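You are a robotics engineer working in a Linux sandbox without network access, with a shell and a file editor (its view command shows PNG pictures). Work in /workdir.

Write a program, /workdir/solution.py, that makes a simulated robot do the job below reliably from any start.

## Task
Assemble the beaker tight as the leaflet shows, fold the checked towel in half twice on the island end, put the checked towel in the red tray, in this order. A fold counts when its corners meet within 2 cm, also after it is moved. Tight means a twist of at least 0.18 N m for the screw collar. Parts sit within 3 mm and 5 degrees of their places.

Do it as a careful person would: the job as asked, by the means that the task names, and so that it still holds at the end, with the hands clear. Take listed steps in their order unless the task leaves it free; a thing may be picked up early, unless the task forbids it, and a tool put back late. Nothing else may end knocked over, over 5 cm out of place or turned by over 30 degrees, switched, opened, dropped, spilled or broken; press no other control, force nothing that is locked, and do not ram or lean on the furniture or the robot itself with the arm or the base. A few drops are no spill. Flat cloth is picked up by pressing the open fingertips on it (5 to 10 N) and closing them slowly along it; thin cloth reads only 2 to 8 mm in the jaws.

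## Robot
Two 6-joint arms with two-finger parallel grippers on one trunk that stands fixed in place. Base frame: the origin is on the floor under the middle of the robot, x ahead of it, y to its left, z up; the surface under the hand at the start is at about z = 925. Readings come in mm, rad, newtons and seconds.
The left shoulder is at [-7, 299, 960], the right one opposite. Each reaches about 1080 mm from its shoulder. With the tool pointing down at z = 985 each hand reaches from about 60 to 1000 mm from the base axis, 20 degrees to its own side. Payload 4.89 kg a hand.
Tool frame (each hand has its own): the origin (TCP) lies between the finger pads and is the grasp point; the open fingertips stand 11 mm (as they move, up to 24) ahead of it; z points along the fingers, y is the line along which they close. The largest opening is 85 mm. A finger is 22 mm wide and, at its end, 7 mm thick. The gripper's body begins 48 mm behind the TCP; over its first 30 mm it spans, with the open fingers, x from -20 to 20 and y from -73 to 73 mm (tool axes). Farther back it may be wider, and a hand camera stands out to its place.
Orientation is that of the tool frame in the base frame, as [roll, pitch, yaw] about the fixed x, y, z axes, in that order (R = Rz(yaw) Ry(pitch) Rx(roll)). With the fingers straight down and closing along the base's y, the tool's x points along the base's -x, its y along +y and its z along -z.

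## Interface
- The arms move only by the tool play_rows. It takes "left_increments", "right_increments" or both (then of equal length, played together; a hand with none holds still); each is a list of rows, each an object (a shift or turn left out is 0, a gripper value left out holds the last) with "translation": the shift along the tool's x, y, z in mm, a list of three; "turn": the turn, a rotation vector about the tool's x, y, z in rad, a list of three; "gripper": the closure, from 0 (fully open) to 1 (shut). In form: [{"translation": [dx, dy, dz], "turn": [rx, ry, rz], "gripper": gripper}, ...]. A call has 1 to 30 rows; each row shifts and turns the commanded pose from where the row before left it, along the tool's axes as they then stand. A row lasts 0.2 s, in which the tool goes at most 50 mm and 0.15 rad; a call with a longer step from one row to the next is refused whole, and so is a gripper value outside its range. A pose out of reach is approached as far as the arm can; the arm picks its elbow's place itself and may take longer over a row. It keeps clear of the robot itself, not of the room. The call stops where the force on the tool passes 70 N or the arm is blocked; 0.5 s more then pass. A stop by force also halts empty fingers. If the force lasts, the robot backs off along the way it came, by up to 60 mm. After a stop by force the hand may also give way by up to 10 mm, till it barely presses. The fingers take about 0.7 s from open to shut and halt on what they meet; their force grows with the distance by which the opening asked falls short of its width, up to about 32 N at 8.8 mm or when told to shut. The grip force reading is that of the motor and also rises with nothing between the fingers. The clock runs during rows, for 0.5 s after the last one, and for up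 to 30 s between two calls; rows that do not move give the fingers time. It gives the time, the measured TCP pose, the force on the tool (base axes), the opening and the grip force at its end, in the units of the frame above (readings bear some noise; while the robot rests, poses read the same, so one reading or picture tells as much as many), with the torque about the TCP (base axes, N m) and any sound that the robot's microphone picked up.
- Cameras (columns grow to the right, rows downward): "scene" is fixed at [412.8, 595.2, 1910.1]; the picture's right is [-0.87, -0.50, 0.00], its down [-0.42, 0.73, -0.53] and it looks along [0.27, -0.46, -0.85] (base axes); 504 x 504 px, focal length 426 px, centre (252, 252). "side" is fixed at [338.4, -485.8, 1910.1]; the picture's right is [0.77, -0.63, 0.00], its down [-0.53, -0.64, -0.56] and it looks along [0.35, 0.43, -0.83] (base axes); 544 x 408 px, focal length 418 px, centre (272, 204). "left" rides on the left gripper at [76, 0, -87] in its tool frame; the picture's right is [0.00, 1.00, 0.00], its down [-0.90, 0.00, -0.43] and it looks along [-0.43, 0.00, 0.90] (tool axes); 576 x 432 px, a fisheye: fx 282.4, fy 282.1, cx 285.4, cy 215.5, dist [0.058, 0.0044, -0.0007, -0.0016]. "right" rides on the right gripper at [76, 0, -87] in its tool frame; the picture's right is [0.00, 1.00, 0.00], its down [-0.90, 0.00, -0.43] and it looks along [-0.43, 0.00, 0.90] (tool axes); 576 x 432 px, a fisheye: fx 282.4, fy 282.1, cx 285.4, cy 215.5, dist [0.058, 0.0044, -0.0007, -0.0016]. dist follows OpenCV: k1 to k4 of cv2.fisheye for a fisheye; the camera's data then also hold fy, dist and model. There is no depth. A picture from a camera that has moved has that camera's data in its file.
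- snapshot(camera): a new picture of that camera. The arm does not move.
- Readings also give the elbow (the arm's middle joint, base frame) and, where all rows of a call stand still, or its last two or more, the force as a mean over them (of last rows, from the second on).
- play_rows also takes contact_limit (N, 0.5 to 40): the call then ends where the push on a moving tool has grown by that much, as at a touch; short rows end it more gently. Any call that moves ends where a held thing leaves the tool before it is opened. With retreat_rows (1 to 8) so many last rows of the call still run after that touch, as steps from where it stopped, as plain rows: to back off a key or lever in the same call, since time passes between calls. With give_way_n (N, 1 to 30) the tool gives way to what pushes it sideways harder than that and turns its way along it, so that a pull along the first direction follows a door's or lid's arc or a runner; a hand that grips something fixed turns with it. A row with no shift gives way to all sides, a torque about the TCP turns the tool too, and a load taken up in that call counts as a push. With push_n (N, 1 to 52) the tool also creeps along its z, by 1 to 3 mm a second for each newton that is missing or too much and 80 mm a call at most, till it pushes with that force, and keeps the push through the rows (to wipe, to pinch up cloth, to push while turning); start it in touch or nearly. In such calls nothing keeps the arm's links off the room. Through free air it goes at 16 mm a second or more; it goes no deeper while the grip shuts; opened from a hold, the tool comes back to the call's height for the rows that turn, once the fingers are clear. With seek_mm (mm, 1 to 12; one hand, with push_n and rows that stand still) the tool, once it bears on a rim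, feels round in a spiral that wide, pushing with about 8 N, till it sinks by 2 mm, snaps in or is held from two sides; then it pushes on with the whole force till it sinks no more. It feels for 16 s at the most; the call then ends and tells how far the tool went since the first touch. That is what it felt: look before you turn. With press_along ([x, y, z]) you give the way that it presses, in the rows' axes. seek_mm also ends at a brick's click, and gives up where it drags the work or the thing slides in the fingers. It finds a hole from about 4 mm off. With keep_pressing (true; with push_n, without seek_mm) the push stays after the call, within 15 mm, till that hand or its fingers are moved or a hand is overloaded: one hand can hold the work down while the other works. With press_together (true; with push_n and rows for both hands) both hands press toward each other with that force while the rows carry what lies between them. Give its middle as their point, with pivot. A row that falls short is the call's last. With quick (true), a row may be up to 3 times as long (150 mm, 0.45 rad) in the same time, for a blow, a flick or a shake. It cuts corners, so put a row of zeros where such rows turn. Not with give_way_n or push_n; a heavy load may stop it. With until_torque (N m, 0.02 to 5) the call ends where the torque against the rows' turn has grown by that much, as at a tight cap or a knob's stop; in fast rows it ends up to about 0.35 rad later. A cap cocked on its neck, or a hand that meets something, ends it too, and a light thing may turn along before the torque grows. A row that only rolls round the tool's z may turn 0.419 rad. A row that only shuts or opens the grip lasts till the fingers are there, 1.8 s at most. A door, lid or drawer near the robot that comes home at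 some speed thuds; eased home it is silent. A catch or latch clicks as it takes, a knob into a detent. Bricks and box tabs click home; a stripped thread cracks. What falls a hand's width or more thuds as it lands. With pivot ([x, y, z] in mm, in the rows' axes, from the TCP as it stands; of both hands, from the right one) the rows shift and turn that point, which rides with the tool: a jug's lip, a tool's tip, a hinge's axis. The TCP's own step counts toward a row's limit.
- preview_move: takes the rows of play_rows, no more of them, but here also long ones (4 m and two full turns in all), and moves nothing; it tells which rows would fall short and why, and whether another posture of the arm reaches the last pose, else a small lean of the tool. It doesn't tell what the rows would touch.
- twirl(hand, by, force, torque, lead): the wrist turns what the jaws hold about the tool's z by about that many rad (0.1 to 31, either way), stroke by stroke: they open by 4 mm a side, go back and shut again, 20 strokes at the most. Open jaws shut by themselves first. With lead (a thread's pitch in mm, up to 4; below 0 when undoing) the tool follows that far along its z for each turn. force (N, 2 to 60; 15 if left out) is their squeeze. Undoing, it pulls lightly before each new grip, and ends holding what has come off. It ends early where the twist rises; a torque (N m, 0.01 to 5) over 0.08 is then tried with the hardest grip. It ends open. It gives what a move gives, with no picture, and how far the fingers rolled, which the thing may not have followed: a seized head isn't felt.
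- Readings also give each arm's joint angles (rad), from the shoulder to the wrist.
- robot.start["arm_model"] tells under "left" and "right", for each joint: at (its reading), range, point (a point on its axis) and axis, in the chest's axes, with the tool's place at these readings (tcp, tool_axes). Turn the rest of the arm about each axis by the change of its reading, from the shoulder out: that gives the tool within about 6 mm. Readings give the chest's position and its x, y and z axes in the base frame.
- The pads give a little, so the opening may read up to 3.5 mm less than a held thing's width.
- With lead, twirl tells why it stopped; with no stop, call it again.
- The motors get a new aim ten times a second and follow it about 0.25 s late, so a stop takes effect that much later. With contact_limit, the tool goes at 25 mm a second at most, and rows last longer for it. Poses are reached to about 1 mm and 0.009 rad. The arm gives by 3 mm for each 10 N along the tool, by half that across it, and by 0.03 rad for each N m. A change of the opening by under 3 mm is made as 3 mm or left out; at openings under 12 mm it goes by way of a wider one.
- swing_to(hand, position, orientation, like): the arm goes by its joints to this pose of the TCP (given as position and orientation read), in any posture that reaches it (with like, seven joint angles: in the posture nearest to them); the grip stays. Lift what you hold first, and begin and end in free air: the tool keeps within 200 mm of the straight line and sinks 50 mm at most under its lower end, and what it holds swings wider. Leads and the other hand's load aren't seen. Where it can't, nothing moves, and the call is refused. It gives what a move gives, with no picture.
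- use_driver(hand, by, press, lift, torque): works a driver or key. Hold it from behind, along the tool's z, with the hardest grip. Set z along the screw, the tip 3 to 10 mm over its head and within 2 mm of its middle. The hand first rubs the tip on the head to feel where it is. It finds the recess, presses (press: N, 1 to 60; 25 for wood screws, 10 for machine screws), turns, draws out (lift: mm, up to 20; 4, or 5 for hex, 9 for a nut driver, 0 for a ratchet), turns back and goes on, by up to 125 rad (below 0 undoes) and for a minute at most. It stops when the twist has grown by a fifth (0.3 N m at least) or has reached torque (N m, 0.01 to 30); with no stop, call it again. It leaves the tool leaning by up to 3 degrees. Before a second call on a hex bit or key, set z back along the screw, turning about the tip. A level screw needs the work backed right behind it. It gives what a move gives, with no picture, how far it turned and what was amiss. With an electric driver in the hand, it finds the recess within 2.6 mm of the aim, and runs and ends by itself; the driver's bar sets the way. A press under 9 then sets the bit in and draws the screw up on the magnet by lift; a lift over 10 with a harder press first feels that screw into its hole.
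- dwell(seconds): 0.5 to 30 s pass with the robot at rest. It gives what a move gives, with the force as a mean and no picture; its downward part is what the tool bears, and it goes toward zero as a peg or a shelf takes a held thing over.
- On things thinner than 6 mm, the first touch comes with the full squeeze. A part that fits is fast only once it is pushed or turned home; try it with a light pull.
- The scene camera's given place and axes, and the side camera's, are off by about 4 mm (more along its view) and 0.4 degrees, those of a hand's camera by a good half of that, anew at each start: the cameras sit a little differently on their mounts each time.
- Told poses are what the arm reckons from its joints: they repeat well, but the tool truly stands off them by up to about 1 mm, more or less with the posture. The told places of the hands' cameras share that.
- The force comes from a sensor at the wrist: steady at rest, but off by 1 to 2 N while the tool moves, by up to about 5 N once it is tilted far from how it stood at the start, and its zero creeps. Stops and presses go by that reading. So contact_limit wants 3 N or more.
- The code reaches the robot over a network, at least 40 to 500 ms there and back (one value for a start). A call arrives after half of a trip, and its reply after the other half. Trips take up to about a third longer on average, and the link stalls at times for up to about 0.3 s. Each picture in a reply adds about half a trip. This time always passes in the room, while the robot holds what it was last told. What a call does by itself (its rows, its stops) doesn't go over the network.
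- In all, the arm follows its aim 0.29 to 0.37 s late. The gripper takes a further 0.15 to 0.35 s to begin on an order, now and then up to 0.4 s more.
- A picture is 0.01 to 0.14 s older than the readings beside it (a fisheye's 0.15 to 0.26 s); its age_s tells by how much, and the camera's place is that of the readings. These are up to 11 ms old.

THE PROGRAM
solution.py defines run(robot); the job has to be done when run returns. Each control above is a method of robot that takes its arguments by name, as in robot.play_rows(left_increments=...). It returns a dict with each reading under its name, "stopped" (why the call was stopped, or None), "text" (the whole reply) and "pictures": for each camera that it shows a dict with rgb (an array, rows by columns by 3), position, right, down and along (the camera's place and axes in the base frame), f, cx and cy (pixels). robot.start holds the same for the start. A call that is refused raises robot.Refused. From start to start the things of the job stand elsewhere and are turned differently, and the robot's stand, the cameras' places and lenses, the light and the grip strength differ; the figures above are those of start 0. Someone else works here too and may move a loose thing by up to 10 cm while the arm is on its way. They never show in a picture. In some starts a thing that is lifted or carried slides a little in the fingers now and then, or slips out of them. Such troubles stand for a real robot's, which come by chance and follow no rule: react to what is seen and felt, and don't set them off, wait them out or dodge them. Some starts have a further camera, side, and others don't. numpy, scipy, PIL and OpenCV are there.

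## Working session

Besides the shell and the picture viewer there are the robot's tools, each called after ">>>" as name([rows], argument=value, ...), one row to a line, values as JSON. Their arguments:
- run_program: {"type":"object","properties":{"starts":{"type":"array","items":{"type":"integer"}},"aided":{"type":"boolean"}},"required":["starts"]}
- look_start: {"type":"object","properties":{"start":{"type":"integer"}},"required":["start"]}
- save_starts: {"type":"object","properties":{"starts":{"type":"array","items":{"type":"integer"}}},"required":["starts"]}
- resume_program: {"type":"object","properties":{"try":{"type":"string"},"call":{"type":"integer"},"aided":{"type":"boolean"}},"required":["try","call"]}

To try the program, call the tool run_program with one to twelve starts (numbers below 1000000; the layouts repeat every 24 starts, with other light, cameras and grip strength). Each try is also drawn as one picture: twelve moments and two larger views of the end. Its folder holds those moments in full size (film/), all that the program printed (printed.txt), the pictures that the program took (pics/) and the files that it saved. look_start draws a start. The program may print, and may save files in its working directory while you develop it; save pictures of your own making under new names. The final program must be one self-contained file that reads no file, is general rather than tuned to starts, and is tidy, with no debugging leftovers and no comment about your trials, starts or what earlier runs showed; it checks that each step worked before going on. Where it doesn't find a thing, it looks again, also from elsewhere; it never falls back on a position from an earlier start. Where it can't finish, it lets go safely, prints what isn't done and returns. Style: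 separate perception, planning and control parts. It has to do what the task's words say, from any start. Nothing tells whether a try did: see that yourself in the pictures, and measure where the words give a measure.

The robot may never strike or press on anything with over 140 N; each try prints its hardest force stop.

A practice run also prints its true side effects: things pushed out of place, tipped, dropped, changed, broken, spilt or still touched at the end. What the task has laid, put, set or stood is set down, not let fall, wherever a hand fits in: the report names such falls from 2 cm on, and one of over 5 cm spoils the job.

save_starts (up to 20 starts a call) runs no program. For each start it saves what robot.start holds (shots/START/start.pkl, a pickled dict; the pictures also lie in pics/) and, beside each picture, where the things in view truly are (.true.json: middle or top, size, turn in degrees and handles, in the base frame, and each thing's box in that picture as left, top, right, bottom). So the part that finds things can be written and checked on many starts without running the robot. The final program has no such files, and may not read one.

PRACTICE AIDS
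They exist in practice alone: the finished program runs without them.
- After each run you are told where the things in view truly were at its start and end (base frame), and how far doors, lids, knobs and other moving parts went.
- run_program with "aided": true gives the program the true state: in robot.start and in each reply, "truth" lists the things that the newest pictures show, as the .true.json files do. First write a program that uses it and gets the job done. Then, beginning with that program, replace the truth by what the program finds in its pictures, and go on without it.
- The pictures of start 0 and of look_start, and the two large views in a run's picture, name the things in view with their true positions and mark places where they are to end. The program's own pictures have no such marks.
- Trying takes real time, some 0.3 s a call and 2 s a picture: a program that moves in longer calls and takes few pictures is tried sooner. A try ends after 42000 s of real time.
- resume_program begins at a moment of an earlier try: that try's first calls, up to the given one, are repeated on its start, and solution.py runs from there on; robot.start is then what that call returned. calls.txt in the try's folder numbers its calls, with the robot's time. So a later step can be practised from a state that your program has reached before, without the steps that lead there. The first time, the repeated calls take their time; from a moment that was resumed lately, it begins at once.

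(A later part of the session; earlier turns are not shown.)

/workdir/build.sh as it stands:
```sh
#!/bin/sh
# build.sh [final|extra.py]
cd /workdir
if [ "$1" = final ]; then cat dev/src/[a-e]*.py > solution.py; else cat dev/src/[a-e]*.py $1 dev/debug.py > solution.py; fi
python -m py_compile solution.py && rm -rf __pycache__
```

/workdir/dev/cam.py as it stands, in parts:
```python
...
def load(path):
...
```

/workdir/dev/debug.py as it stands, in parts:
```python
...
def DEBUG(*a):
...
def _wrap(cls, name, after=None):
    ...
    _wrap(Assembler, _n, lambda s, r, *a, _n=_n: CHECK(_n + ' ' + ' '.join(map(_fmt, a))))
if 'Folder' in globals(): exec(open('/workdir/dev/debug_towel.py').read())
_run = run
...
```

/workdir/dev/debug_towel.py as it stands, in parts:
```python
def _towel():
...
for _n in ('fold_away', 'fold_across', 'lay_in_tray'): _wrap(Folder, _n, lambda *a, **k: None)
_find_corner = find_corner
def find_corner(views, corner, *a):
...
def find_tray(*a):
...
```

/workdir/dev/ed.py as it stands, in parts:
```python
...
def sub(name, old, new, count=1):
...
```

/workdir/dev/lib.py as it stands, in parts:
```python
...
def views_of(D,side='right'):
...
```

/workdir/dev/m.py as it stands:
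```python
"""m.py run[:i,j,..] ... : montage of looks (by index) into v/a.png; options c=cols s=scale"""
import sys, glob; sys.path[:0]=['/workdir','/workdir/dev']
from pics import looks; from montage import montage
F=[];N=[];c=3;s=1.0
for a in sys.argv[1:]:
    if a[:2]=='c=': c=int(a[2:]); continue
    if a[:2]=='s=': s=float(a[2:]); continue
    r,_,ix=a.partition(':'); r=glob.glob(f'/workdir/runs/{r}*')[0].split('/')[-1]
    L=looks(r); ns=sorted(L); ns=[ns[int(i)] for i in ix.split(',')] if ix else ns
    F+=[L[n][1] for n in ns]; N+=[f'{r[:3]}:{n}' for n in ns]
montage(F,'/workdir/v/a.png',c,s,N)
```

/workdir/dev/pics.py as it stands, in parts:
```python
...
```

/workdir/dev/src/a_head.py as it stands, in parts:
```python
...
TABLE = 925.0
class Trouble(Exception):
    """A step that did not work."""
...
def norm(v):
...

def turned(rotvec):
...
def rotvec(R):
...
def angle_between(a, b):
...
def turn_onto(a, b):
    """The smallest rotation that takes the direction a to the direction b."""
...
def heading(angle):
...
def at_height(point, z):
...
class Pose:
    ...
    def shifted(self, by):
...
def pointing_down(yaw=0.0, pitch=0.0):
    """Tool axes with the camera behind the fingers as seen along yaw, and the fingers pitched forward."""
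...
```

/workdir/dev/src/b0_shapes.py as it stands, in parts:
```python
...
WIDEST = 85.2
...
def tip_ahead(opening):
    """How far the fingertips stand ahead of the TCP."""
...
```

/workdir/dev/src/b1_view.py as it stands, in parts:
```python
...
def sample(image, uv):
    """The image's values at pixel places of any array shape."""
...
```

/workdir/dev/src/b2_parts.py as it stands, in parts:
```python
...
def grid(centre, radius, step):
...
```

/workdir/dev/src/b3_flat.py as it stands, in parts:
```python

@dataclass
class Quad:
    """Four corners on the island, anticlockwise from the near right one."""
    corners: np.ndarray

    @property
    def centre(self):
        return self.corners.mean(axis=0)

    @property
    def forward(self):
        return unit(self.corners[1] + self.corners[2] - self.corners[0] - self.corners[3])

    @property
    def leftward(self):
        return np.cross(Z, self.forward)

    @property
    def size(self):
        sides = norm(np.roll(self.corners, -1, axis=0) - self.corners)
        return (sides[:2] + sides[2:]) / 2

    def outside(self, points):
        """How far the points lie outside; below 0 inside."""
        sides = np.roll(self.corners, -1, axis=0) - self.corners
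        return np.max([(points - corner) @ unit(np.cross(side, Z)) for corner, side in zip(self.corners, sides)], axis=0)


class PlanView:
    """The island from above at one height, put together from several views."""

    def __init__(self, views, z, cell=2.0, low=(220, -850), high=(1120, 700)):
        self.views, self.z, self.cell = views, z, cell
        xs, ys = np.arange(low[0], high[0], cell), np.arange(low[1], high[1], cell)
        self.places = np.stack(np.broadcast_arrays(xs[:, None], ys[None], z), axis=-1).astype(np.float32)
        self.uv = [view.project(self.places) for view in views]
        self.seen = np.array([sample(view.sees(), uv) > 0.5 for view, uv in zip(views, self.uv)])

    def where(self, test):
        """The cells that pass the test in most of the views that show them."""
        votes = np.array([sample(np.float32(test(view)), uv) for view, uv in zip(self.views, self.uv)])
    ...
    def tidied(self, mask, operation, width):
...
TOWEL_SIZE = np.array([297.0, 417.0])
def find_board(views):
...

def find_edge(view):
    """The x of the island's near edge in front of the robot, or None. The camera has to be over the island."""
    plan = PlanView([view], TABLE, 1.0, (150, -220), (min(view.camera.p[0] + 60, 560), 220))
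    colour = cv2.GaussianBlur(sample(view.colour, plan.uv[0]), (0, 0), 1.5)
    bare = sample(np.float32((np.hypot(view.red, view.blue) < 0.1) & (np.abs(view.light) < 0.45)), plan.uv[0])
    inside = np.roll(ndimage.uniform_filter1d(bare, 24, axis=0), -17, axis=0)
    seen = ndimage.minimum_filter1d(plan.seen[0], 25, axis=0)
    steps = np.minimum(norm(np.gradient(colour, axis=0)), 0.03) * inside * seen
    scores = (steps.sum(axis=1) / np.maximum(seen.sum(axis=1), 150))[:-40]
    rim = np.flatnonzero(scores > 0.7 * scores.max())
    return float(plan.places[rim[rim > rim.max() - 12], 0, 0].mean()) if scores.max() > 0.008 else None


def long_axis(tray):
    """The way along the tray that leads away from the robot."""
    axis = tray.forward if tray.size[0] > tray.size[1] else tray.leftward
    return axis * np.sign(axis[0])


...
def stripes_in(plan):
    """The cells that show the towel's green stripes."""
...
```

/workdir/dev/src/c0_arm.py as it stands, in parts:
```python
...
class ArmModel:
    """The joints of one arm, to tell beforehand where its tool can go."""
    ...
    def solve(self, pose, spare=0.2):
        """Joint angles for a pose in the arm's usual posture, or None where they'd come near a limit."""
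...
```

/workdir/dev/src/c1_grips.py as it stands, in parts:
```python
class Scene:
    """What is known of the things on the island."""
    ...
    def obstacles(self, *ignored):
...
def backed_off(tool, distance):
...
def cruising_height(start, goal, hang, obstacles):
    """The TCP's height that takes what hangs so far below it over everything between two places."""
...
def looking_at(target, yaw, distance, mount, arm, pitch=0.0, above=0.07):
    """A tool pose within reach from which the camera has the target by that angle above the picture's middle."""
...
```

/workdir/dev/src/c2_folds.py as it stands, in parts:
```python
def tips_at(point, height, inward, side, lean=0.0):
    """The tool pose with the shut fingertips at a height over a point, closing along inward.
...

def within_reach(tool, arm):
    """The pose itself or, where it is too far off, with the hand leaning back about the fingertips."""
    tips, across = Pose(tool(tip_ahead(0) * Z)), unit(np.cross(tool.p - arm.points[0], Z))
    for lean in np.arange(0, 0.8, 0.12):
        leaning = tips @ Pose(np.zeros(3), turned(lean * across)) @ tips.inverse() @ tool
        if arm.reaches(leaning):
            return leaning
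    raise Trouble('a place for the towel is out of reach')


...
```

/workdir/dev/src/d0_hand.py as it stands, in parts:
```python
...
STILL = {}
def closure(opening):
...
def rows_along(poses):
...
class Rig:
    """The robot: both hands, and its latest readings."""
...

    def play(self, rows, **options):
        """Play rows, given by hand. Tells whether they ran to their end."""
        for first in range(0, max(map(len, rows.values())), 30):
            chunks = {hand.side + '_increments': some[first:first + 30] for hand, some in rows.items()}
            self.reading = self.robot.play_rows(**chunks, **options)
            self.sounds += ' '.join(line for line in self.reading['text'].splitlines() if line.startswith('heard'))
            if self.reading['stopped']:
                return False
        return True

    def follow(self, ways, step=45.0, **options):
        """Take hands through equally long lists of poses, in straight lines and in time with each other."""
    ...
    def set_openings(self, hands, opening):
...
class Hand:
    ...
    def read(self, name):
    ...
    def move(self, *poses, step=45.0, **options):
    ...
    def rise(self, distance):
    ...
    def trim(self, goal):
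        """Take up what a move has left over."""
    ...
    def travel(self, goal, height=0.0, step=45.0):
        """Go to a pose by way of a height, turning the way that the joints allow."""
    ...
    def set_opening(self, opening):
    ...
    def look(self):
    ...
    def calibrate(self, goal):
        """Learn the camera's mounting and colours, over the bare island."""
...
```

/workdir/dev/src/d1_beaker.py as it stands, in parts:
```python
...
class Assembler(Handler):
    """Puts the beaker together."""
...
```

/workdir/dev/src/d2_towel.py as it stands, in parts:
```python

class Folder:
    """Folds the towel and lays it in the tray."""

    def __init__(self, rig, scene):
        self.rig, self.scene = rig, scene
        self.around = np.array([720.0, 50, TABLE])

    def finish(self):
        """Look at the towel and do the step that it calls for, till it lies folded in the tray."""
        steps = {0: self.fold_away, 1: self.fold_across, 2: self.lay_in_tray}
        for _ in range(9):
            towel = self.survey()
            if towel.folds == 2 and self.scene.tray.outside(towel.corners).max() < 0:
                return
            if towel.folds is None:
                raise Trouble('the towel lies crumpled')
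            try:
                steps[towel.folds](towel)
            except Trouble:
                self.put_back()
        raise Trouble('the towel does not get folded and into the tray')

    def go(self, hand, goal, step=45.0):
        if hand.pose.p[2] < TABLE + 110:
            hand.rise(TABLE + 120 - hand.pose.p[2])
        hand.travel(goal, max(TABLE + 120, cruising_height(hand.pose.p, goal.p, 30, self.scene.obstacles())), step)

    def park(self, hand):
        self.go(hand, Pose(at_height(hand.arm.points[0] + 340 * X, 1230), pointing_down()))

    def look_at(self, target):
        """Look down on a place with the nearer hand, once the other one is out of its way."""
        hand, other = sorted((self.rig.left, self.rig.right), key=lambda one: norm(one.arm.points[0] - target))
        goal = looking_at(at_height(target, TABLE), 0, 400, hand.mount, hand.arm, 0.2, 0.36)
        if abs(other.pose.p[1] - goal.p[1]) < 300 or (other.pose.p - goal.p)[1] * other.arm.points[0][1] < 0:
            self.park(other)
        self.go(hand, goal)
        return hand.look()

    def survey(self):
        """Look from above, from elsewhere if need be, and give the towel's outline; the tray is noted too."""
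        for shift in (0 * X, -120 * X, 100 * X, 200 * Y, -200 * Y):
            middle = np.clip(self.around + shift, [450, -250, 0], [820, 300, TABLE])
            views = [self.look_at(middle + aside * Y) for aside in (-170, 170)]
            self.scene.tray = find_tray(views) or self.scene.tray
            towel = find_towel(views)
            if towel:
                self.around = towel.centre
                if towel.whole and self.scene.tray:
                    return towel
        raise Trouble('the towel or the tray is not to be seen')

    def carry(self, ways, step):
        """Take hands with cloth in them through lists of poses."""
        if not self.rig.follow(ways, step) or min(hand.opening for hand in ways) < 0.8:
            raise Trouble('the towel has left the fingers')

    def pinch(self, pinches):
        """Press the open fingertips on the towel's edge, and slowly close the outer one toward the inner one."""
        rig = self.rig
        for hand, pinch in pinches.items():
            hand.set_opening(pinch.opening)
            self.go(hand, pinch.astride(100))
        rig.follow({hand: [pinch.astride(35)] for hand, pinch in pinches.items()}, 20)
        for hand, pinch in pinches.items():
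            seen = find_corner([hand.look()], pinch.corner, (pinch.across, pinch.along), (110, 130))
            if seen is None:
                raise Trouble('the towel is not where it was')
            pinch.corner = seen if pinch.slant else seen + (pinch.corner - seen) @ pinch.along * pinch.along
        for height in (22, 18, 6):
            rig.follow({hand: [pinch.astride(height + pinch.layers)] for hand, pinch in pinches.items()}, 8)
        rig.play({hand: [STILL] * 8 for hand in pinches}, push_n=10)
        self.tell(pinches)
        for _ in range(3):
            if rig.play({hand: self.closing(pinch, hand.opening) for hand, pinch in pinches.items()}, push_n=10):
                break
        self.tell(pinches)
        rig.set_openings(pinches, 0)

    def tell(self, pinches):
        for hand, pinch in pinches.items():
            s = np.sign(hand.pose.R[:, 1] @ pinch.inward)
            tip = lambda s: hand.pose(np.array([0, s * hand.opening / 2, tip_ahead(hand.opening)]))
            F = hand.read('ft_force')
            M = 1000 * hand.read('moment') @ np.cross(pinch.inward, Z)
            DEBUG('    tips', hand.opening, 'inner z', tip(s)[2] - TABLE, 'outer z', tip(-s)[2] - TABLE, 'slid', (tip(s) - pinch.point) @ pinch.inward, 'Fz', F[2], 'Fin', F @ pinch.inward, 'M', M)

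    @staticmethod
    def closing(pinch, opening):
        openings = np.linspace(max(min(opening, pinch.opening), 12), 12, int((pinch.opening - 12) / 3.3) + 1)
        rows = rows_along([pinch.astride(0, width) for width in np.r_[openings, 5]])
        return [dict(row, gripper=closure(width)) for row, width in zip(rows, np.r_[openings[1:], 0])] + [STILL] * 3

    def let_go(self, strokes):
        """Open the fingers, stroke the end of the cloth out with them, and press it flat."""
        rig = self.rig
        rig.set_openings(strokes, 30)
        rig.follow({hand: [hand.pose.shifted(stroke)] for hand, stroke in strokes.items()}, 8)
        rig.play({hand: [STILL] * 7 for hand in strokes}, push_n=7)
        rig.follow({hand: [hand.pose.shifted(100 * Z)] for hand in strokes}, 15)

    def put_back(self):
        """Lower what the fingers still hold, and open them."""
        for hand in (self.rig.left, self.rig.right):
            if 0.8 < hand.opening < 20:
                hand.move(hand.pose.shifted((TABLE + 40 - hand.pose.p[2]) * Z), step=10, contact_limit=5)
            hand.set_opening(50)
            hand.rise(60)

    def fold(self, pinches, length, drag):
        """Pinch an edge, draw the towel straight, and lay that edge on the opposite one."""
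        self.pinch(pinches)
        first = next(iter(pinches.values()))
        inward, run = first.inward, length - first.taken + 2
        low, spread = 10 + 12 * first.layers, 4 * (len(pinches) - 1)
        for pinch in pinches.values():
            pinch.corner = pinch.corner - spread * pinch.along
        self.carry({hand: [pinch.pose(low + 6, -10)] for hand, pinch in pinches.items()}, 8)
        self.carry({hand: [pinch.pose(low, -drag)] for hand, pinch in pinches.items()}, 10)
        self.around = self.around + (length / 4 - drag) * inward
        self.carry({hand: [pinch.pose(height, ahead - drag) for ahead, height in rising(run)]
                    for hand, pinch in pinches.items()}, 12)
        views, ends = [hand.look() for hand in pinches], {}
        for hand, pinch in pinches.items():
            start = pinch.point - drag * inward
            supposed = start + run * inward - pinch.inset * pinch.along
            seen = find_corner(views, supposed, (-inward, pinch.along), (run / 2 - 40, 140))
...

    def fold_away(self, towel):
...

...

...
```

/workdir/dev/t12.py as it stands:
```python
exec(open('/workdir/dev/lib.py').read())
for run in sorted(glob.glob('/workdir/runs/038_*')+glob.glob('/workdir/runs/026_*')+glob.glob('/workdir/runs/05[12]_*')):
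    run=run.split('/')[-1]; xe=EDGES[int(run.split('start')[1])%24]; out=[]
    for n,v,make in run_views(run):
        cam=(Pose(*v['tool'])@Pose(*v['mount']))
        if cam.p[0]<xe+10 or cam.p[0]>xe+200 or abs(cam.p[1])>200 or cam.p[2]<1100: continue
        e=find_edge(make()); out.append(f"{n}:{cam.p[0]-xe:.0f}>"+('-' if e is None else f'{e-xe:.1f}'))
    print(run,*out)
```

```bash
cd /workdir; python - <<'E'
import sys; sys.path[:0]=['dev']
from ed import *
between('b3', 'def find_edge', 'def long_axis', '''def find_edge(view):
    """The x of the island's near edge in front of the robot, or None. The camera has to be over the island."""
    plan = PlanView([view], TABLE, 1.0, (150, -220), (view.camera.p[0] + 20, 220))
    colour = cv2.GaussianBlur(sample(view.colour, plan.uv[0]), (0, 0), 1.5)
    bare = sample(np.float32((np.hypot(view.red, view.blue) < 0.1) & (np.abs(view.light) < 0.45)), plan.uv[0])
    inside, outside = (np.roll(ndimage.uniform_filter1d(bare, 24, axis=0), shift, axis=0) for shift in (-17, 17))
    seen = ndimage.minimum_filter1d(plan.seen[0], 25, axis=0)
    steps = np.minimum(norm(np.gradient(colour, axis=0)), 0.03) * np.maximum(inside - 0.7 * outside, 0) * seen
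    scores = (steps.sum(axis=1) / np.maximum(seen.sum(axis=1), 150))[:-40]
    rim = np.flatnonzero(scores > 0.7 * scores.max(initial=0))
    return float(plan.places[rim[rim > rim.max() - 12], 0, 0].mean()) if scores.max(initial=0) > 0.008 else None


''')
between('c2', 'def within_reach', None, '''@dataclass
class Pinch:
    """Where a hand takes the towel: by an edge, so far along it from a corner, with the outer finger just outside."""
    corner: np.ndarray
    inward: np.ndarray
    along: np.ndarray
    inset: float
    side: int
    opening: float
    layers: int

    def __post_init__(self):
        self.thickness = 0.5 + 0.6 * self.layers

    @property
    def taken(self):
        """How much cloth lies between the fingers."""
        return self.opening - 4

    @property
    def point(self):
        return self.corner + self.inset * self.along + self.taken * self.inward

    def pose(self, height, ahead=0.0):
        return tips_at(self.point + ahead * self.inward, height, self.inward, self.side)

    def astride(self, height, opening=None):
        """The pose with the inner fingertip over the point, and the outer one lower by the cloth's thickness."""
        opening = opening or self.opening
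        R = tips_at(self.point, 0, self.inward, self.side, self.thickness / max(opening, 30)).R
        inner = R @ [0, np.sign(R[:, 1] @ self.inward) * opening / 2, tip_ahead(self.opening)]
        return Pose(at_height(self.point, TABLE + height) - inner, R)


def rising(length):
    """The first half of a fold's arc as (way, height) pairs, for so long a run of cloth from the fingers."""
    return length * np.array([(0.04, 0.19), (0.22, 0.36), (0.5, 0.444)])


def landing(length, height):
    """The second half of the arc, the way counted from its end."""
    return [(-0.225 * length, 0.265 * length), (-15, height + 18), (0, height)]


STACK_DIAGONAL = norm(TOWEL_SIZE) / 2
OVERHANG = 40.0


def edge_place(centre, edge):
    """Where the folded towel's middle is to lie, so that a corner stands out over the island's edge."""
    return np.array([edge + STACK_DIAGONAL / 2 - OVERHANG, np.clip(centre[1], -60, 5), TABLE])


def sliding(start, goal, turn):
    """Tool poses that take the folded towel from one place to another; it is turned before it nears the edge."""
    between = goal + min(max(start[0] - goal[0], 0), 60) * X
    poses = []
    for a, b, yaws in ((start, between, (-turn / 2, turn / 2)), (between, goal, (turn / 2, turn / 2))):
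        count = int(max(norm(b - a) / 9, abs(yaws[1] - yaws[0]) / 0.08)) + 2
        poses += [Pose(at_height(place, TABLE + tip_ahead(WIDEST)), pointing_down(yaw))
                  for place, yaw in zip(np.linspace(a, b, count), np.linspace(*yaws, count))]
    return poses


def by_faces(tip, yaw, pitch, opening=0.0):
    """The tool pose with the upper fingertip at a place, and the fingers pitched forward, one over the other."""
    R = pointing_down(yaw, pitch) @ turned(-np.pi / 2 * Z)
    return Pose(tip - R @ [0, np.sign(R[:, 1] @ heading(yaw)) * opening / 2, tip_ahead(opening)], R)


class Transfer:
    """The way of the folded towel into the tray. It hangs by its four corners, and is laid down along its diagonal."""

    LIFTING = [(0, 0.13, 0.96), (0.3, 0.62, 0.7), (0.7, 1.0, 0.35), (0.85, 1.3, 0.35)]
    LAYING = [(1, 1.3, 0.35), (1, 1.07, 0.35), (0.845, 0.94, 0.35), (0.44, 0.64, 0.47), (0.1, 0.29, 0.47), (0, 0.055, 0.47)]

    def __init__(self, hold, corner):
        self.hold, self.inset = hold, norm((hold - corner)[:2])
        self.length = STACK_DIAGONAL - self.inset

    def poses(self, stages, foot, yaw, arm):
        """Tool poses for stages of a way, a height (both as shares of the hanging length) and a least pitch."""
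        poses = []
        for way, height, pitch in stages:
            tip = at_height(foot, TABLE) + self.length * (way * heading(yaw) + height * Z)
            options = [by_faces(tip, yaw, more) for more in np.arange(pitch, 1.3, 0.1)]
            poses.append(next((pose for pose in options if arm.solve(pose, 0.08) is not None), None))
        if None in poses:
            raise Trouble('a place for the towel is out of reach')
        return poses

    def lifting(self, arm):
        return self.poses(self.LIFTING, self.hold, 0.0, arm)

    def laying(self, tray, arm):
        along = long_axis(tray)
        yaw = np.arctan2(along[1], along[0]) - np.arctan2(*TOWEL_SIZE)
        foot = tray.centre - (STACK_DIAGONAL / 2 - self.inset) * heading(yaw) - 7 * np.cross(Z, along)
        return self.poses(self.LAYING, foot, yaw, arm)

''')
open('dev/src/d2_towel.py','w').write('''
class Folder:
    """Folds the towel and lays it in the tray."""

    LEAST_OPENING = {1: 0.8, 2: 4.2}

    def __init__(self, rig, scene):
        self.rig, self.scene = rig, scene
        self.around = np.array([720.0, 50, TABLE])
        self.loose_way = X + Y
        self.edge = None

    def finish(self):
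        """Look at the towel and do the step that it calls for, till it lies folded in the tray."""
        steps = {0: self.fold_away, 1: self.fold_across, 2: self.lay_in_tray}
        for _ in range(9):
            towel = self.survey()
            if towel.folds == 2 and self.scene.tray.outside(towel.corners).max() < 0:
                return
            if towel.folds is None:
                raise Trouble('the towel lies crumpled')
            try:
                steps[towel.folds](towel)
            except Trouble:
                self.put_back()
        raise Trouble('the towel does not get folded and into the tray')

    def go(self, hand, goal, step=45.0):
        if hand.pose.p[2] < TABLE + 110:
            hand.rise(TABLE + 120 - hand.pose.p[2])
        hand.travel(goal, max(TABLE + 120, cruising_height(hand.pose.p, goal.p, 30, self.scene.obstacles())), step)

    def park(self, hand):
        self.go(hand, Pose(at_height(hand.arm.points[0] + 340 * X, 1230), pointing_down()))

    def look_at(self, target):
        """Look down on a place with the nearer hand, once the other one is out of its way."""
        hand, other = sorted((self.rig.left, self.rig.right), key=lambda one: norm(one.arm.points[0] - target))
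        goal = looking_at(at_height(target, TABLE), 0, 400, hand.mount, hand.arm, 0.2, 0.36)
        if abs(other.pose.p[1] - goal.p[1]) < 300 or (other.pose.p - goal.p)[1] * other.arm.points[0][1] < 0:
            self.park(other)
        self.go(hand, goal)
        return hand.look()

    def survey(self):
        """Look from above, from elsewhere if need be, and give the towel's outline; the tray is noted too."""
        for shift in (0 * X, -120 * X, 100 * X, 200 * Y, -200 * Y):
            middle = np.clip(self.around + shift, [450, -250, 0], [820, 300, TABLE])
            views = [self.look_at(middle + aside * Y) for aside in (-170, 170)]
            self.scene.tray = find_tray(views) or self.scene.tray
            towel = find_towel(views)
            if towel:
                self.around = towel.centre
                if towel.whole and self.scene.tray:
                    return towel
        raise Trouble('the towel or the tray is not to be seen')

    def carry(self, ways, step, least=0.8):
        """Take hands with cloth in them through lists of poses; least is what their fingers have to read."""
        if not self.rig.follow(ways, step) or min(hand.opening for hand in ways) < least:
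            raise Trouble('the towel has left the fingers')

    def pinch(self, pinches):
        """Press the open fingertips on the towel's edge, and slowly close the outer one toward the inner one."""
        rig = self.rig
        for hand, pinch in pinches.items():
            hand.set_opening(pinch.opening)
            self.go(hand, pinch.astride(100))
        rig.follow({hand: [pinch.astride(35)] for hand, pinch in pinches.items()}, 20)
        for hand, pinch in pinches.items():
            seen = find_corner([hand.look()], pinch.corner, (pinch.inward, pinch.along), (110, 130))
            if seen is None:
                raise Trouble('the towel is not where it was')
            pinch.corner = seen + (pinch.corner - seen) @ pinch.along * pinch.along
        for height in (24, 20):
            rig.follow({hand: [pinch.astride(height)] for hand, pinch in pinches.items()}, 8)
        unloaded = {hand: hand.tipping(pinch.inward) for hand, pinch in pinches.items()}
        rig.follow({hand: [pinch.astride(6 + pinch.thickness)] for hand, pinch in pinches.items()}, 8)
        rig.play({hand: [STILL] * 8 for hand in pinches}, push_n=10)
        self.balance(pinches, unloaded)
        for _ in range(3):
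            if rig.play({hand: self.closing(pinch, hand.opening) for hand, pinch in pinches.items()}, push_n=10):
                break
        rig.set_openings(pinches, 0)

    def balance(self, pinches, unloaded):
        """Lean the hands till both fingertips bear: the inner one on the cloth, the outer one on the island."""
        for _ in range(4):
            excess = {hand: hand.tipping(pinch.inward) - unloaded[hand] + 1 for hand, pinch in pinches.items()}
            DEBUG('    balance', *[x for hand in pinches for x in (excess[hand], pinches[hand].thickness, hand.read('ft_force')[2])])
            if max(map(abs, excess.values())) < 3:
                return
            rows = {}
            for hand, pinch in pinches.items():
                before = pinch.astride(0)
                pinch.thickness += np.clip(0.08 * excess[hand], -0.7, 0.7)
                rows[hand] = rows_along([before, pinch.astride(0)]) + [STILL] * 4
            self.rig.play(rows, push_n=10)

    @staticmethod
    def closing(pinch, opening):
        openings = np.linspace(max(min(opening, pinch.opening), 12), 12, int((pinch.opening - 12) / 3.3) + 1)
        rows = rows_along([pinch.astride(0, width) for width in np.r_[openings, 5]])
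        return [dict(row, gripper=closure(width)) for row, width in zip(rows, np.r_[openings[1:], 0])] + [STILL] * 3

    def let_go(self, strokes):
        """Open the fingers, stroke the end of the cloth out with them, and press it flat."""
        rig = self.rig
        rig.set_openings(strokes, 30)
        rig.follow({hand: [hand.pose.shifted(stroke)] for hand, stroke in strokes.items()}, 8)
        rig.play({hand: [STILL] * 7 for hand in strokes}, push_n=7)
        rig.follow({hand: [hand.pose.shifted(100 * Z)] for hand in strokes}, 15)

    def put_back(self):
        """Lower what the fingers still hold, and open them."""
        for hand in (self.rig.left, self.rig.right):
            if 0.8 < hand.opening < 20:
                hand.move(hand.pose.shifted((TABLE + 40 - hand.pose.p[2]) * Z), step=10, contact_limit=5)
            hand.set_opening(50)
            hand.rise(60)

    def fold(self, pinches, length, drag):
        """Pinch an edge, draw the towel straight, and lay that edge on the opposite one."""
        self.pinch(pinches)
        first = next(iter(pinches.values()))
        inward, run, least = first.inward, length - first.taken + 2, self.LEAST_OPENING[first.layers]
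        low, spread, down = 10 + 12 * first.layers, 4 * (len(pinches) - 1), 4 + 4 * first.layers
        for pinch in pinches.values():
            pinch.corner = pinch.corner - spread * pinch.along
        for ahead, height in ((-10, low + 6), (-drag, low)):
            try:
                self.carry({hand: [pinch.pose(height, ahead)] for hand, pinch in pinches.items()}, 9, least)
            except Trouble:
                self.rig.follow({hand: [pinch.pose(down, ahead)] for hand, pinch in pinches.items()}, 8)
                return self.let_go({hand: -pinch.taken * inward for hand, pinch in pinches.items()})
        self.around = self.around + (length / 4 - drag) * inward
        self.carry({hand: [pinch.pose(height, ahead - drag) for ahead, height in rising(run)]
                    for hand, pinch in pinches.items()}, 12)
        views, ends = [hand.look() for hand in pinches], {}
        for hand, pinch in pinches.items():
            start = pinch.point - drag * inward
            supposed = start + run * inward - pinch.inset * pinch.along
            seen = find_corner(views, supposed, (-inward, pinch.along), (run / 2 - 40, 140))
            end = (supposed if seen is None else seen) + pinch.inset * pinch.along
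            ends[hand] = end - (length + 2 - (end - start) @ inward) * inward
        self.carry({hand: [tips_at(ends[hand] + ahead * inward, height, inward, pinch.side)
                           for ahead, height in landing(run, down)] for hand, pinch in pinches.items()}, 9)
        self.let_go({hand: (pinch.taken + 11) * inward - 1.5 * spread * pinch.along for hand, pinch in pinches.items()})

    def fold_away(self, towel):
        """The first fold: the near edge onto the far one, after the towel is drawn out from beside the board."""
        inward, corners = towel.forward, towel.corners
        pinches = {self.rig.right: Pinch(corners[0], inward, towel.leftward, 18, -1, 46, 1),
                   self.rig.left: Pinch(corners[3], inward, -towel.leftward, 18, 1, 46, 1)}
        beside = (corners[1] - self.scene.board.corners[3]) @ inward
        drag = np.clip(min(beside - 20, corners[[0, 3], 0].min() - 270), 50, 300)
        self.fold(pinches, towel.size[0], drag)

    def fold_across(self, towel):
        """The second fold: the right end onto the left one, after that is drawn clear of the tray."""
        corners = towel.corners
        hand, other = sorted((self.rig.left, self.rig.right),
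                             key=lambda one: norm((corners - one.arm.points[0])[:, :2]).max())
        self.park(other)
        pinch = Pinch(corners[1], towel.leftward, -towel.forward, towel.size[0] / 2 - 5, 1, 50, 2)
        self.loose_way = corners[2] - towel.centre - towel.size[1] / 4 * towel.leftward
        self.fold({hand: pinch}, towel.size[1], 70)

    def locate_edge(self):
        hand = self.rig.left
        for x in (440, 540, 360):
            self.go(hand, Pose(np.array([x, 0, 1200.0]), pointing_down(np.pi / 2)))
            self.edge = find_edge(hand.look())
            if self.edge:
                return
        raise Trouble('the edge of the island is not to be seen')

    def slide(self, poses):
        """Press the open fingertips on the folded towel, and move it over the top with them."""
        hand = self.rig.left
        hand.move(poses[0].shifted(40 * Z), step=25)
        hand.move(poses[0].shifted(12 * Z), step=10)
        hand.play([STILL] * 9, push_n=7)
        hand.play(rows_along(poses) + [STILL] * 2, push_n=7)
        hand.rise(130)

    def bring_to_edge(self, towel):
        """Slide the folded towel till its four corners stand out over the island's edge, and give their place."""
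        hand, centre, corner = self.rig.left, towel.centre, towel.corner_toward(self.loose_way)
        hand.set_opening(WIDEST)
        if self.edge is None:
            self.locate_edge()
        for _ in range(6):
            turn = rotvec(turn_onto(corner - centre, -X))[2]
            poses = sliding(centre, edge_place(centre, self.edge), turn)
            if abs(turn) > 0.5:
                self.go(hand, poses[0].shifted(130 * Z))
            view = hand.look()
            towel = find_towel([view])
            if not towel or towel.folds != 2:
                break
            moved, centre, corner = norm(towel.centre - centre), towel.centre, towel.corner_toward(self.loose_way)
            edge = find_edge(view)
            self.edge = edge if edge and abs(edge - self.edge) < 8 else self.edge
            self.around, self.loose_way = centre, corner - centre
            turn, goal = rotvec(turn_onto(corner - centre, -X))[2], edge_place(centre, self.edge)
            if abs(turn) < 0.15 and abs(self.edge - corner[0] - OVERHANG) < 6 and abs(goal[1] - centre[1]) < 15:
                return corner
            poses = sliding(centre, goal, turn)
            self.go(hand, poses[0].shifted(130 * Z))
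            self.slide(poses)
            centre, corner, self.loose_way = goal, goal - STACK_DIAGONAL / 2 * X, -X
            self.around = centre
            self.go(hand, Pose(goal + [-30, -40, 170], pointing_down(np.pi / 2)))
        raise Trouble('the towel does not come to the edge')

    def take_by_faces(self, corner):
        """Set the upper fingertip on the corners, and close the lower one from below. Gives the place of the hold."""
        hand, pitch = self.rig.left, Transfer.LIFTING[0][2]
        hold = np.array([self.edge - 2, corner[1], TABLE + 7])
        above = by_faces(hold + [-27, 0, 33], 0, pitch, 70)
        hand.set_opening(70)
        self.go(hand, above.shifted(90 * Z))
        hand.move(above, step=15)
        hand.trim(above)
        if hand.move(by_faces(hold, 0, pitch, 70), step=5, contact_limit=10):
            openings = np.r_[np.linspace(70, 12, 12), 5]
            rows = rows_along([by_faces(hold, 0, pitch, width) for width in openings])
            hand.play([dict(row, gripper=closure(width)) for row, width in zip(rows, openings[1:])] + [STILL] * 3)
            hand.set_opening(0)
            if 3.5 < hand.opening < 10:
                return hold
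        hand.move(backed_off(hand.pose, 10))
        hand.set_opening(30)
        hand.move(backed_off(hand.pose, 60), step=8)
        raise Trouble('the fingers have missed the corners')

    def lay_in_tray(self, towel):
        """Take the folded towel by its four corners and lay it lengthwise in the tray."""
        hand, scene = self.rig.left, self.scene
        self.park(self.rig.right)
        corner = self.bring_to_edge(towel)
        transfer = Transfer(self.take_by_faces(corner), corner)
        lifting = transfer.lifting(hand.arm)
        self.carry({hand: lifting[:1]}, 8)
        self.carry({hand: lifting[1:]}, 14)
        for _ in range(3):
            poses, known = transfer.laying(scene.tray, hand.arm), scene.tray
            hand.travel(poses[0], poses[0].p[2], 18)
            scene.tray = find_tray([hand.look()], long_axis(known)) or known
            if norm(scene.tray.centre - known.centre) < 12:
                break
        self.around, self.loose_way = scene.tray.centre, at_height(poses[-1].p - poses[0].p, 0)
        self.carry({hand: poses[1:]}, 10)
        hand.set_opening(16)
        hand.move(backed_off(hand.pose, 45), step=6)
        hand.rise(100)

''')
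sub('b3','''    def outside(self, points):''','''    def corner_toward(self, way):
        return self.corners[np.argmax((self.corners - self.centre) @ way)]

    def outside(self, points):''')
sub('d0','''    def play(self, rows, **options):
        return self.rig.play({self''','''    def tipping(self, way):
        """How much more the fingertip on that side bears than the other one."""
        moment = 1000 * self.read('moment') - np.cross(tip_ahead(self.opening) * self.pose.axis, self.read('ft_force'))
        return float(moment @ np.cross(way, Z)) / (self.opening / 2 + 3)

    def play(self, rows, **options):
        return self.rig.play({self''')
sub('dev/debug_towel.py', "_find_corner = find_corner", '''_wrap(Folder, 'locate_edge', lambda s, r: DEBUG('edge', s.edge))
_wrap(Folder, 'slide', lambda s, r, p: DEBUG('  slide', p[0].p, p[-1].p))
_wrap(Folder, 'bring_to_edge', lambda s, r, t: DEBUG('at edge', s.edge, r, _towel()))
_wrap(Folder, 'take_by_faces', lambda s, r, c: DEBUG('faces', s.rig.left.opening, s.rig.left.read('ft_force')))
_find_towel = find_towel
def find_towel(views, *a):
    r = _find_towel(views, *a)
    if len(views) == 1: DEBUG('  towel', r and r.folds, r)
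    return r
_find_corner = find_corner''')
E
cat > dev/xt.py <<'E'

def run(robot):
    """towel only: the parts stay on the board"""
    rig, scene = Rig(robot), Scene()
    rig.left.calibrate(Pose(np.array([430.0, 330, 1230]), pointing_down(0, 0.15)))
    rig.right.calibrate(Pose(np.array([470.0, -330, 1230]), pointing_down(0, 0.15)))
    job = Assembler(rig.right, scene)
    scene.board = find_board(job.views_of(at_height([760, -330], TABLE), 400, (0.9, -0.9, 0)))
    scene.clutter = grid(scene.board.centre + 115 * Z, 120, 30)
    Folder(rig, scene).finish()
    DEBUG(_towel())
E
python dev/t12.py | tail -n 4; ./build.sh dev/xt.py; python - <<'E'
exec(open('/workdir/dev/lib.py').read())
import pickle
st=pickle.load(open('/workdir/shots/0/start.pkl','rb')); arm=ArmModel(st,'left')
t=Transfer(np.array([273,0,932.]),np.array([235,0,925.]))
print([np.degrees(angle_between(p.axis,-Z)).round() for p in t.lifting(arm)])
for c in ((630,393),(805,442),(805,247),(623,247),(900,480),(900,200)):
    tray=Quad(np.array([[-147,-107,0],[147,-107,0],[147,107,0],[-147,107,0.]])+[*c,960])
    try: P=t.laying(tray,arm); print(c,[np.degrees(angle_between(p.axis,-Z)).round() for p in P], arm.solve(P[0],.05), arm.solve(P[-1],.05))
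    except Trouble as e: print(c,e)
for y in(-60,0,20): print([arm.solve(by_faces(np.array([246,y,z]),0,.96,70),.05) for z in (965,1055)])
E
```

```text
038_start5 91:152>-19.5 102:115>- 117:155>- 128:113>-
038_start9 55:188>- 76:168>-3.0 86:113>- 104:150>- 113:111>-
051_start0 131:71>-29.5
052_start0 132:71>-29.5 142:89>-2.5 165:145>-2.0
[np.float64(55.0), np.float64(40.0), np.float64(20.0), np.float64(20.0)]
(630, 393) [np.float64(20.0), np.float64(20.0), np.float64(20.0), np.float64(27.0), np.float64(27.0), np.float64(27.0)] [-0.13  0.25  1.17  1.68  1.34  0.85] [-0.55 -0.07  2.27  2.39  1.14  0.44]
(805, 442) [np.float64(26.0), np.float64(20.0), np.float64(20.0), np.float64(27.0), np.float64(27.0), np.float64(27.0)] [-0.19  0.72  0.49  1.53  1.25  0.82] [-0.46  0.35  1.78  2.36  1.16  0.54]
(805, 247) [np.float64(26.0), np.float64(20.0), np.float64(20.0), np.float64(27.0), np.float64(27.0), np.float64(27.0)] [0.07 0.86 0.26 1.51 1.34 1.07] [-0.13  0.34  1.83  2.52  1.26  0.87]
(623, 247) [np.float64(20.0), np.float64(20.0), np.float64(20.0), np.float64(27.0), np.float64(27.0), np.float64(27.0)] [0.11 0.31 1.1  1.72 1.4  1.09] [-0.2  -0.07  2.31  2.57  1.23  0.81]
(900, 480) [np.float64(43.0), np.float64(37.0), np.float64(26.0), np.float64(27.0), np.float64(27.0), np.float64(27.0)] [-0.27  0.9   0.34  1.76  1.01  0.83] [-0.45  0.56  1.45  2.25  1.16  0.55]
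(900, 200) [np.float64(49.0), np.float64(43.0), np.float64(32.0), np.float64(27.0), np.float64(27.0), np.float64(27.0)] [0.07 0.93 0.38 2.08 1.16 1.18] [-0.04  0.56  1.5   2.44  1.29  0.96]
[array([1.38, 0.29, 2.18, 2.73, 2.51, 2.82]), array([1.38, 0.12, 2.09, 2.46, 2.51, 2.82])]
[array([1.36, 0.19, 2.34, 2.83, 2.5 , 2.78]), array([ 1.36, -0.01,  2.24,  2.52,  2.5 ,  2.78])]
[array([1.35, 0.15, 2.4 , 2.86, 2.49, 2.76]), array([ 1.35, -0.06,  2.29,  2.54,  2.5 ,  2.76])]
```

```bash
cd /workdir; python - <<'E'
import sys; sys.path[:0]=['dev']
from ed import *
sub('b3', '''    seen = ndimage.minimum_filter1d(plan.seen[0], 25, axis=0)
''', '''    cloth = plan.tidied(plan.tidied(stripes_in(plan), cv2.MORPH_CLOSE, 44), cv2.MORPH_DILATE, 12)
    seen = ndimage.minimum_filter1d(plan.seen[0] & (cloth == 0), 25, axis=0)
''')
E
python dev/t12.py | tail -n 4; ./build.sh dev/xt.py
```

```text
038_start5 91:152>-19.5 102:115>- 117:155>- 128:113>-
038_start9 55:188>- 76:168>-3.0 86:113>- 104:150>- 113:111>-
051_start0 131:71>-3.0
052_start0 132:71>-3.0 142:89>-17.0 165:145>-2.0
```

>>> run_program(starts=[11,13], aided=true)

```text
start 11: the program ran to its end; ended at 286 s after 137 calls; force stops 0; side effects: none; picture: runs/053_start11/film.png
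truly, at the start (base frame, mm): beaker cup middle [709.0, -280.0, 990.0], turned -162.0 degrees; handle ring middle [875.0, -290.0, 964.0], turned 109.0 degrees; spout middle [801.0, -417.0, 957.0], turned -172.0 degrees; screw collar middle [609.0, -366.0, 948.0], turned -18.0 degrees; spout cover middle [612.0, -276.0, 959.0], turned -163.0 degrees; checked towel middle [716.0, 29.0, 926.0], its own corners [[569.0, 235.0, 926.0], [564.0, -176.0, 926.0], [863.0, -180.0, 926.0], [867.0, 232.0, 926.0]], 99% lying open; island end top [690.0, -113.0, 925.0], turned -90.0 degrees; tray top [682.0, 350.0, 929.0], turned -86.0 degrees
truly, at the end (base frame, mm): beaker cup middle [709.0, -280.0, 990.0], turned -162.0 degrees; handle ring middle [875.0, -290.0, 964.0], turned 109.0 degrees; spout middle [801.0, -417.0, 957.0], turned -172.0 degrees; screw collar middle [609.0, -366.0, 948.0], turned -18.0 degrees; spout cover middle [612.0, -276.0, 959.0], turned -163.0 degrees; checked towel middle [660.0, 335.0, 933.0], its own corners [[573.0, 412.0, 932.0], [573.0, 412.0, 934.0], [573.0, 411.0, 938.0], [578.0, 416.0, 932.0]], 26% lying open; island end top [690.0, -113.0, 925.0], turned -90.0 degrees; tray top [681.0, 353.0, 929.0], turned -87.0 degrees; red tray middle [681.0, 353.0, 942.0], turned -87.0 degrees; orange t-shirt middle [711.0, -589.0, 955.0], its own corners (two of the hem, then the upper outer ends) [[679.0, -600.0, 934.0], [705.0, -607.0, 926.0], [769.0, -675.0, 926.0], [684.0, -489.0, 927.0]], the middle of its top edge [755.0, -572.0, 927.0], 21% lying open
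<run_path>.Trouble: the towel lies crumpled

start 13: the program ran to its end; ended at 260 s after 132 calls; force stops 0; side effects: none; picture: runs/053_start13/film.png
truly, at the start (base frame, mm): beaker cup middle [678.0, -209.0, 990.0], turned -101.0 degrees; handle ring middle [876.0, -207.0, 958.0], turned 98.0 degrees; spout middle [810.0, -350.0, 957.0], turned -159.0 degrees; screw collar middle [615.0, -290.0, 948.0], turned 25.0 degrees; spout cover middle [728.0, -300.0, 959.0], turned 170.0 degrees; checked towel middle [750.0, 63.0, 926.0], its own corners [[601.0, 267.0, 926.0], [600.0, -144.0, 926.0], [900.0, -144.0, 926.0], [898.0, 267.0, 926.0]], 100% lying open; island end top [690.0, -62.0, 925.0], turned -90.0 degrees; tray top [690.0, 390.0, 929.0], turned -86.0 degrees
truly, at the end (base frame, mm): beaker cup middle [678.0, -210.0, 990.0], turned -100.0 degrees; handle ring middle [876.0, -207.0, 958.0], turned 98.0 degrees; spout middle [810.0, -350.0, 957.0], turned -159.0 degrees; screw collar middle [615.0, -290.0, 948.0], turned 25.0 degrees; spout cover middle [728.0, -300.0, 959.0], turned 170.0 degrees; checked towel middle [679.0, 380.0, 933.0], its own corners [[587.0, 444.0, 932.0], [584.0, 448.0, 934.0], [584.0, 446.0, 941.0], [586.0, 442.0, 930.0]], 26% lying open; island end top [690.0, -62.0, 925.0], turned -90.0 degrees; tray top [690.0, 390.0, 929.0], turned -86.0 degrees; red tray middle [690.0, 390.0, 942.0], turned -86.0 degrees; orange t-shirt middle [711.0, -539.0, 955.0], its own corners (two of the hem, then the upper outer ends) [[679.0, -550.0, 934.0], [705.0, -557.0, 926.0], [769.0, -625.0, 926.0], [684.0, -439.0, 927.0]], the middle of its top edge [755.0, -522.0, 927.0], 21% lying open
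truly, parts that move: island top drawer slides from 0 (shut) to 428 (open) mm: 0 at the start, 0 to 0 on the way, 0 at the end; island second drawer slides from 0 (shut) to 428 (open) mm: 0 at the start, 0 to 0 on the way, 0 at the end
<run_path>.Trouble: the towel lies crumpled
```

```bash
cd /workdir; cut -c1-190 runs/053_start11/log.txt | head -n 70; python dev/m.py 053_start11:-6,-5,-4,-3,-2,-1 c=3 s=0.8
```

```text
  23   35.0   tray None err None
  29   41.8   tray [289.5 209.9] err [-5.6 -4.1]
  29   41.8 survey folds 0 [[562, -177], [859, -177], [859, 220], [571, 233]] size [293.  403.6] fill 1.00 stray 0 whole True
  29   41.8     true [867, 232, 926] [[-298, 3, 0], [-303, -408, 0], [-4, -412, 0]] d03 298 d12 299 max 509 top 939.0
  29   41.8 == CHECK towel
  36   57.2   corner [ 561.7 -177.2] -> [ 563.2 -176.1] err [-0.8 -0.1  1. ]
  38   58.5   corner [570.5 232.8] -> [568.2 228.6] err [-0.8 -6.4  1. ]
  42   65.2     balance -3.83 1.10 9.90 -4.02 1.10 9.00
  43   67.0     balance 1.01 0.79 9.70 4.38 0.78 10.80
  44   68.8     balance 2.19 0.87 9.70 0.99 1.13 8.90
  46   73.4 pinch right 3.70 [ 603.8 -159.2    1.5] left 3.70 [606.9 213.8   0.9]
  47   75.2   carry 2.30 [ 595.4 -164.3   23.8] 2.30 [600.8 217.9  23.2]
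  48   81.8   carry 2.30 [ 352.3 -158.3   21.2] 2.30 [357.3 223.3  20.8]
  49   86.0   carry 2.30 [ 477.8 -161.3  112.7] 2.30 [482.4 220.7 112.9]
  53   88.3   corner [ 604.6 -182.2] -> [ 612.  -181.3] err [-1.  -1.3  1. ]
  53   88.3   corner [609.8 235.9] -> [614.6 237.2] err [-2.4 -0.8  1. ]
  54   93.1   carry 2.30 [ 579.  -162.3    8. ] 2.30 [577.8 219.6   7.7]
  64  113.4   tray None err None
  64  113.4 survey folds 1 [[468, -181], [617, -178], [610, 239], [466, 236]] size [146.4 417. ] fill 0.99 stray 0 whole True
  64  113.4     true [617, 237, 926] [[0, 3, 2], [2, -413, 5], [0, -416, 0]] d03 4 d12 6 max 419 top 931.0
  64  113.4 == CHECK towel
  70  126.0   corner [ 616.8 -177.7] -> [ 621.5 -176.9] err [4.5 2.1 1. ]
  74  132.7     balance 1.13 1.70 10.50
  76  137.5 pinch left 6.40 [ 548.9 -135.7    1.3]
  77  139.5   carry 6.40 [ 547.  -141.1   34.5]
  78  141.9   carry 6.40 [ 549.2 -203.6   34. ]
  79  147.3   carry 6.40 [545.1 -16.2 165.3]
  81  148.3   corner [609.  171.9] -> [612.1 177.7] err [-2.9  2.7  1. ]
  82  154.7   carry 6.40 [545.3 135.5  11.8]
  93  177.0   tray [294.3 208.2] err [-7.3 -4.1]
  93  177.0 survey folds 2 [[469, -29], [610, -33], [609, 179], [466, 174]] size [142.4 207.4] fill 0.98 stray 0 whole True
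  93  177.0     true [615, 176, 926] [[-1, 3, 2], [0, 3, 3], [-3, 3, 6]] d03 4 d12 4 max 7 top 942.0
  93  177.0 == CHECK towel
  98  190.1 edge 322.50
 101  197.6   towel 2 [[465, -36], [623, -36], [614, 180], [465, 177]] size [153.1 215.2] fill 1.00 stray 0 whole True
 108  214.7   !! stopped in row 3 (left hand): the held thing left the tool; the commanded pose is now the 
 108  215.8   slide [541.8  71.3 935.5] [405.    5.  935.5]
 112  221.3   towel 2 [[365, -119], [541, -1], [457, 128], [280, 6]] size [213.5 152.5] fill 0.99 stray 0 whole False
 112  221.3 at edge 321.50 [279.8   6.3 927. ] true [286, 8, 913] [[-2, -2, 2], [-3, -1, 3], [-3, -4, 13]] d03 3 d12 10 max 14 top 941.0
 121  245.8 faces 6.40 [-1.5  0.5  1.5]
 122  247.4   carry 6.00 [319.3   6.2  27.6]
 123  253.6   carry 6.00 [502.8   6.4 281.2]
 126  260.6   tray [294.  210.2] err [ 3.5 -2.7]
 128  270.8   carry 6.40 [599.7 388.9  12.9]
 137  286.1   tray [288.  209.9] err [-2.4 -2.3]
 137  286.1 survey folds None [[585, 258], [727, 264], [781, 388], [596, 412]] size [164.1 144.7] fill 1.00 stray 9 whole True
 137  286.1     true [578, 416, 932] [[-5, -4, 0], [-5, -4, 2], [-5, -5, 6]] d03 6 d12 4 max 9 top 971.0
 137  286.1 == CHECK towel
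 137  286.1 CRASH
Traceback (most recent call last):
  File "solution.py", line 1925, in run
    try: _run(_Spy(robot))
         ~~~~^^^^^^^^^^^^^
  File "solution.py", line 1813, in run
    Folder(rig, scene).finish()
    ~~~~~~~~~~~~~~~~~~~~~~~~~^^
  File "solution.py", line 1555, in finish
    raise Trouble('the towel lies crumpled')
<run_path>.Trouble: the towel lies crumpled
 137  286.1 end; real s 743.15
```

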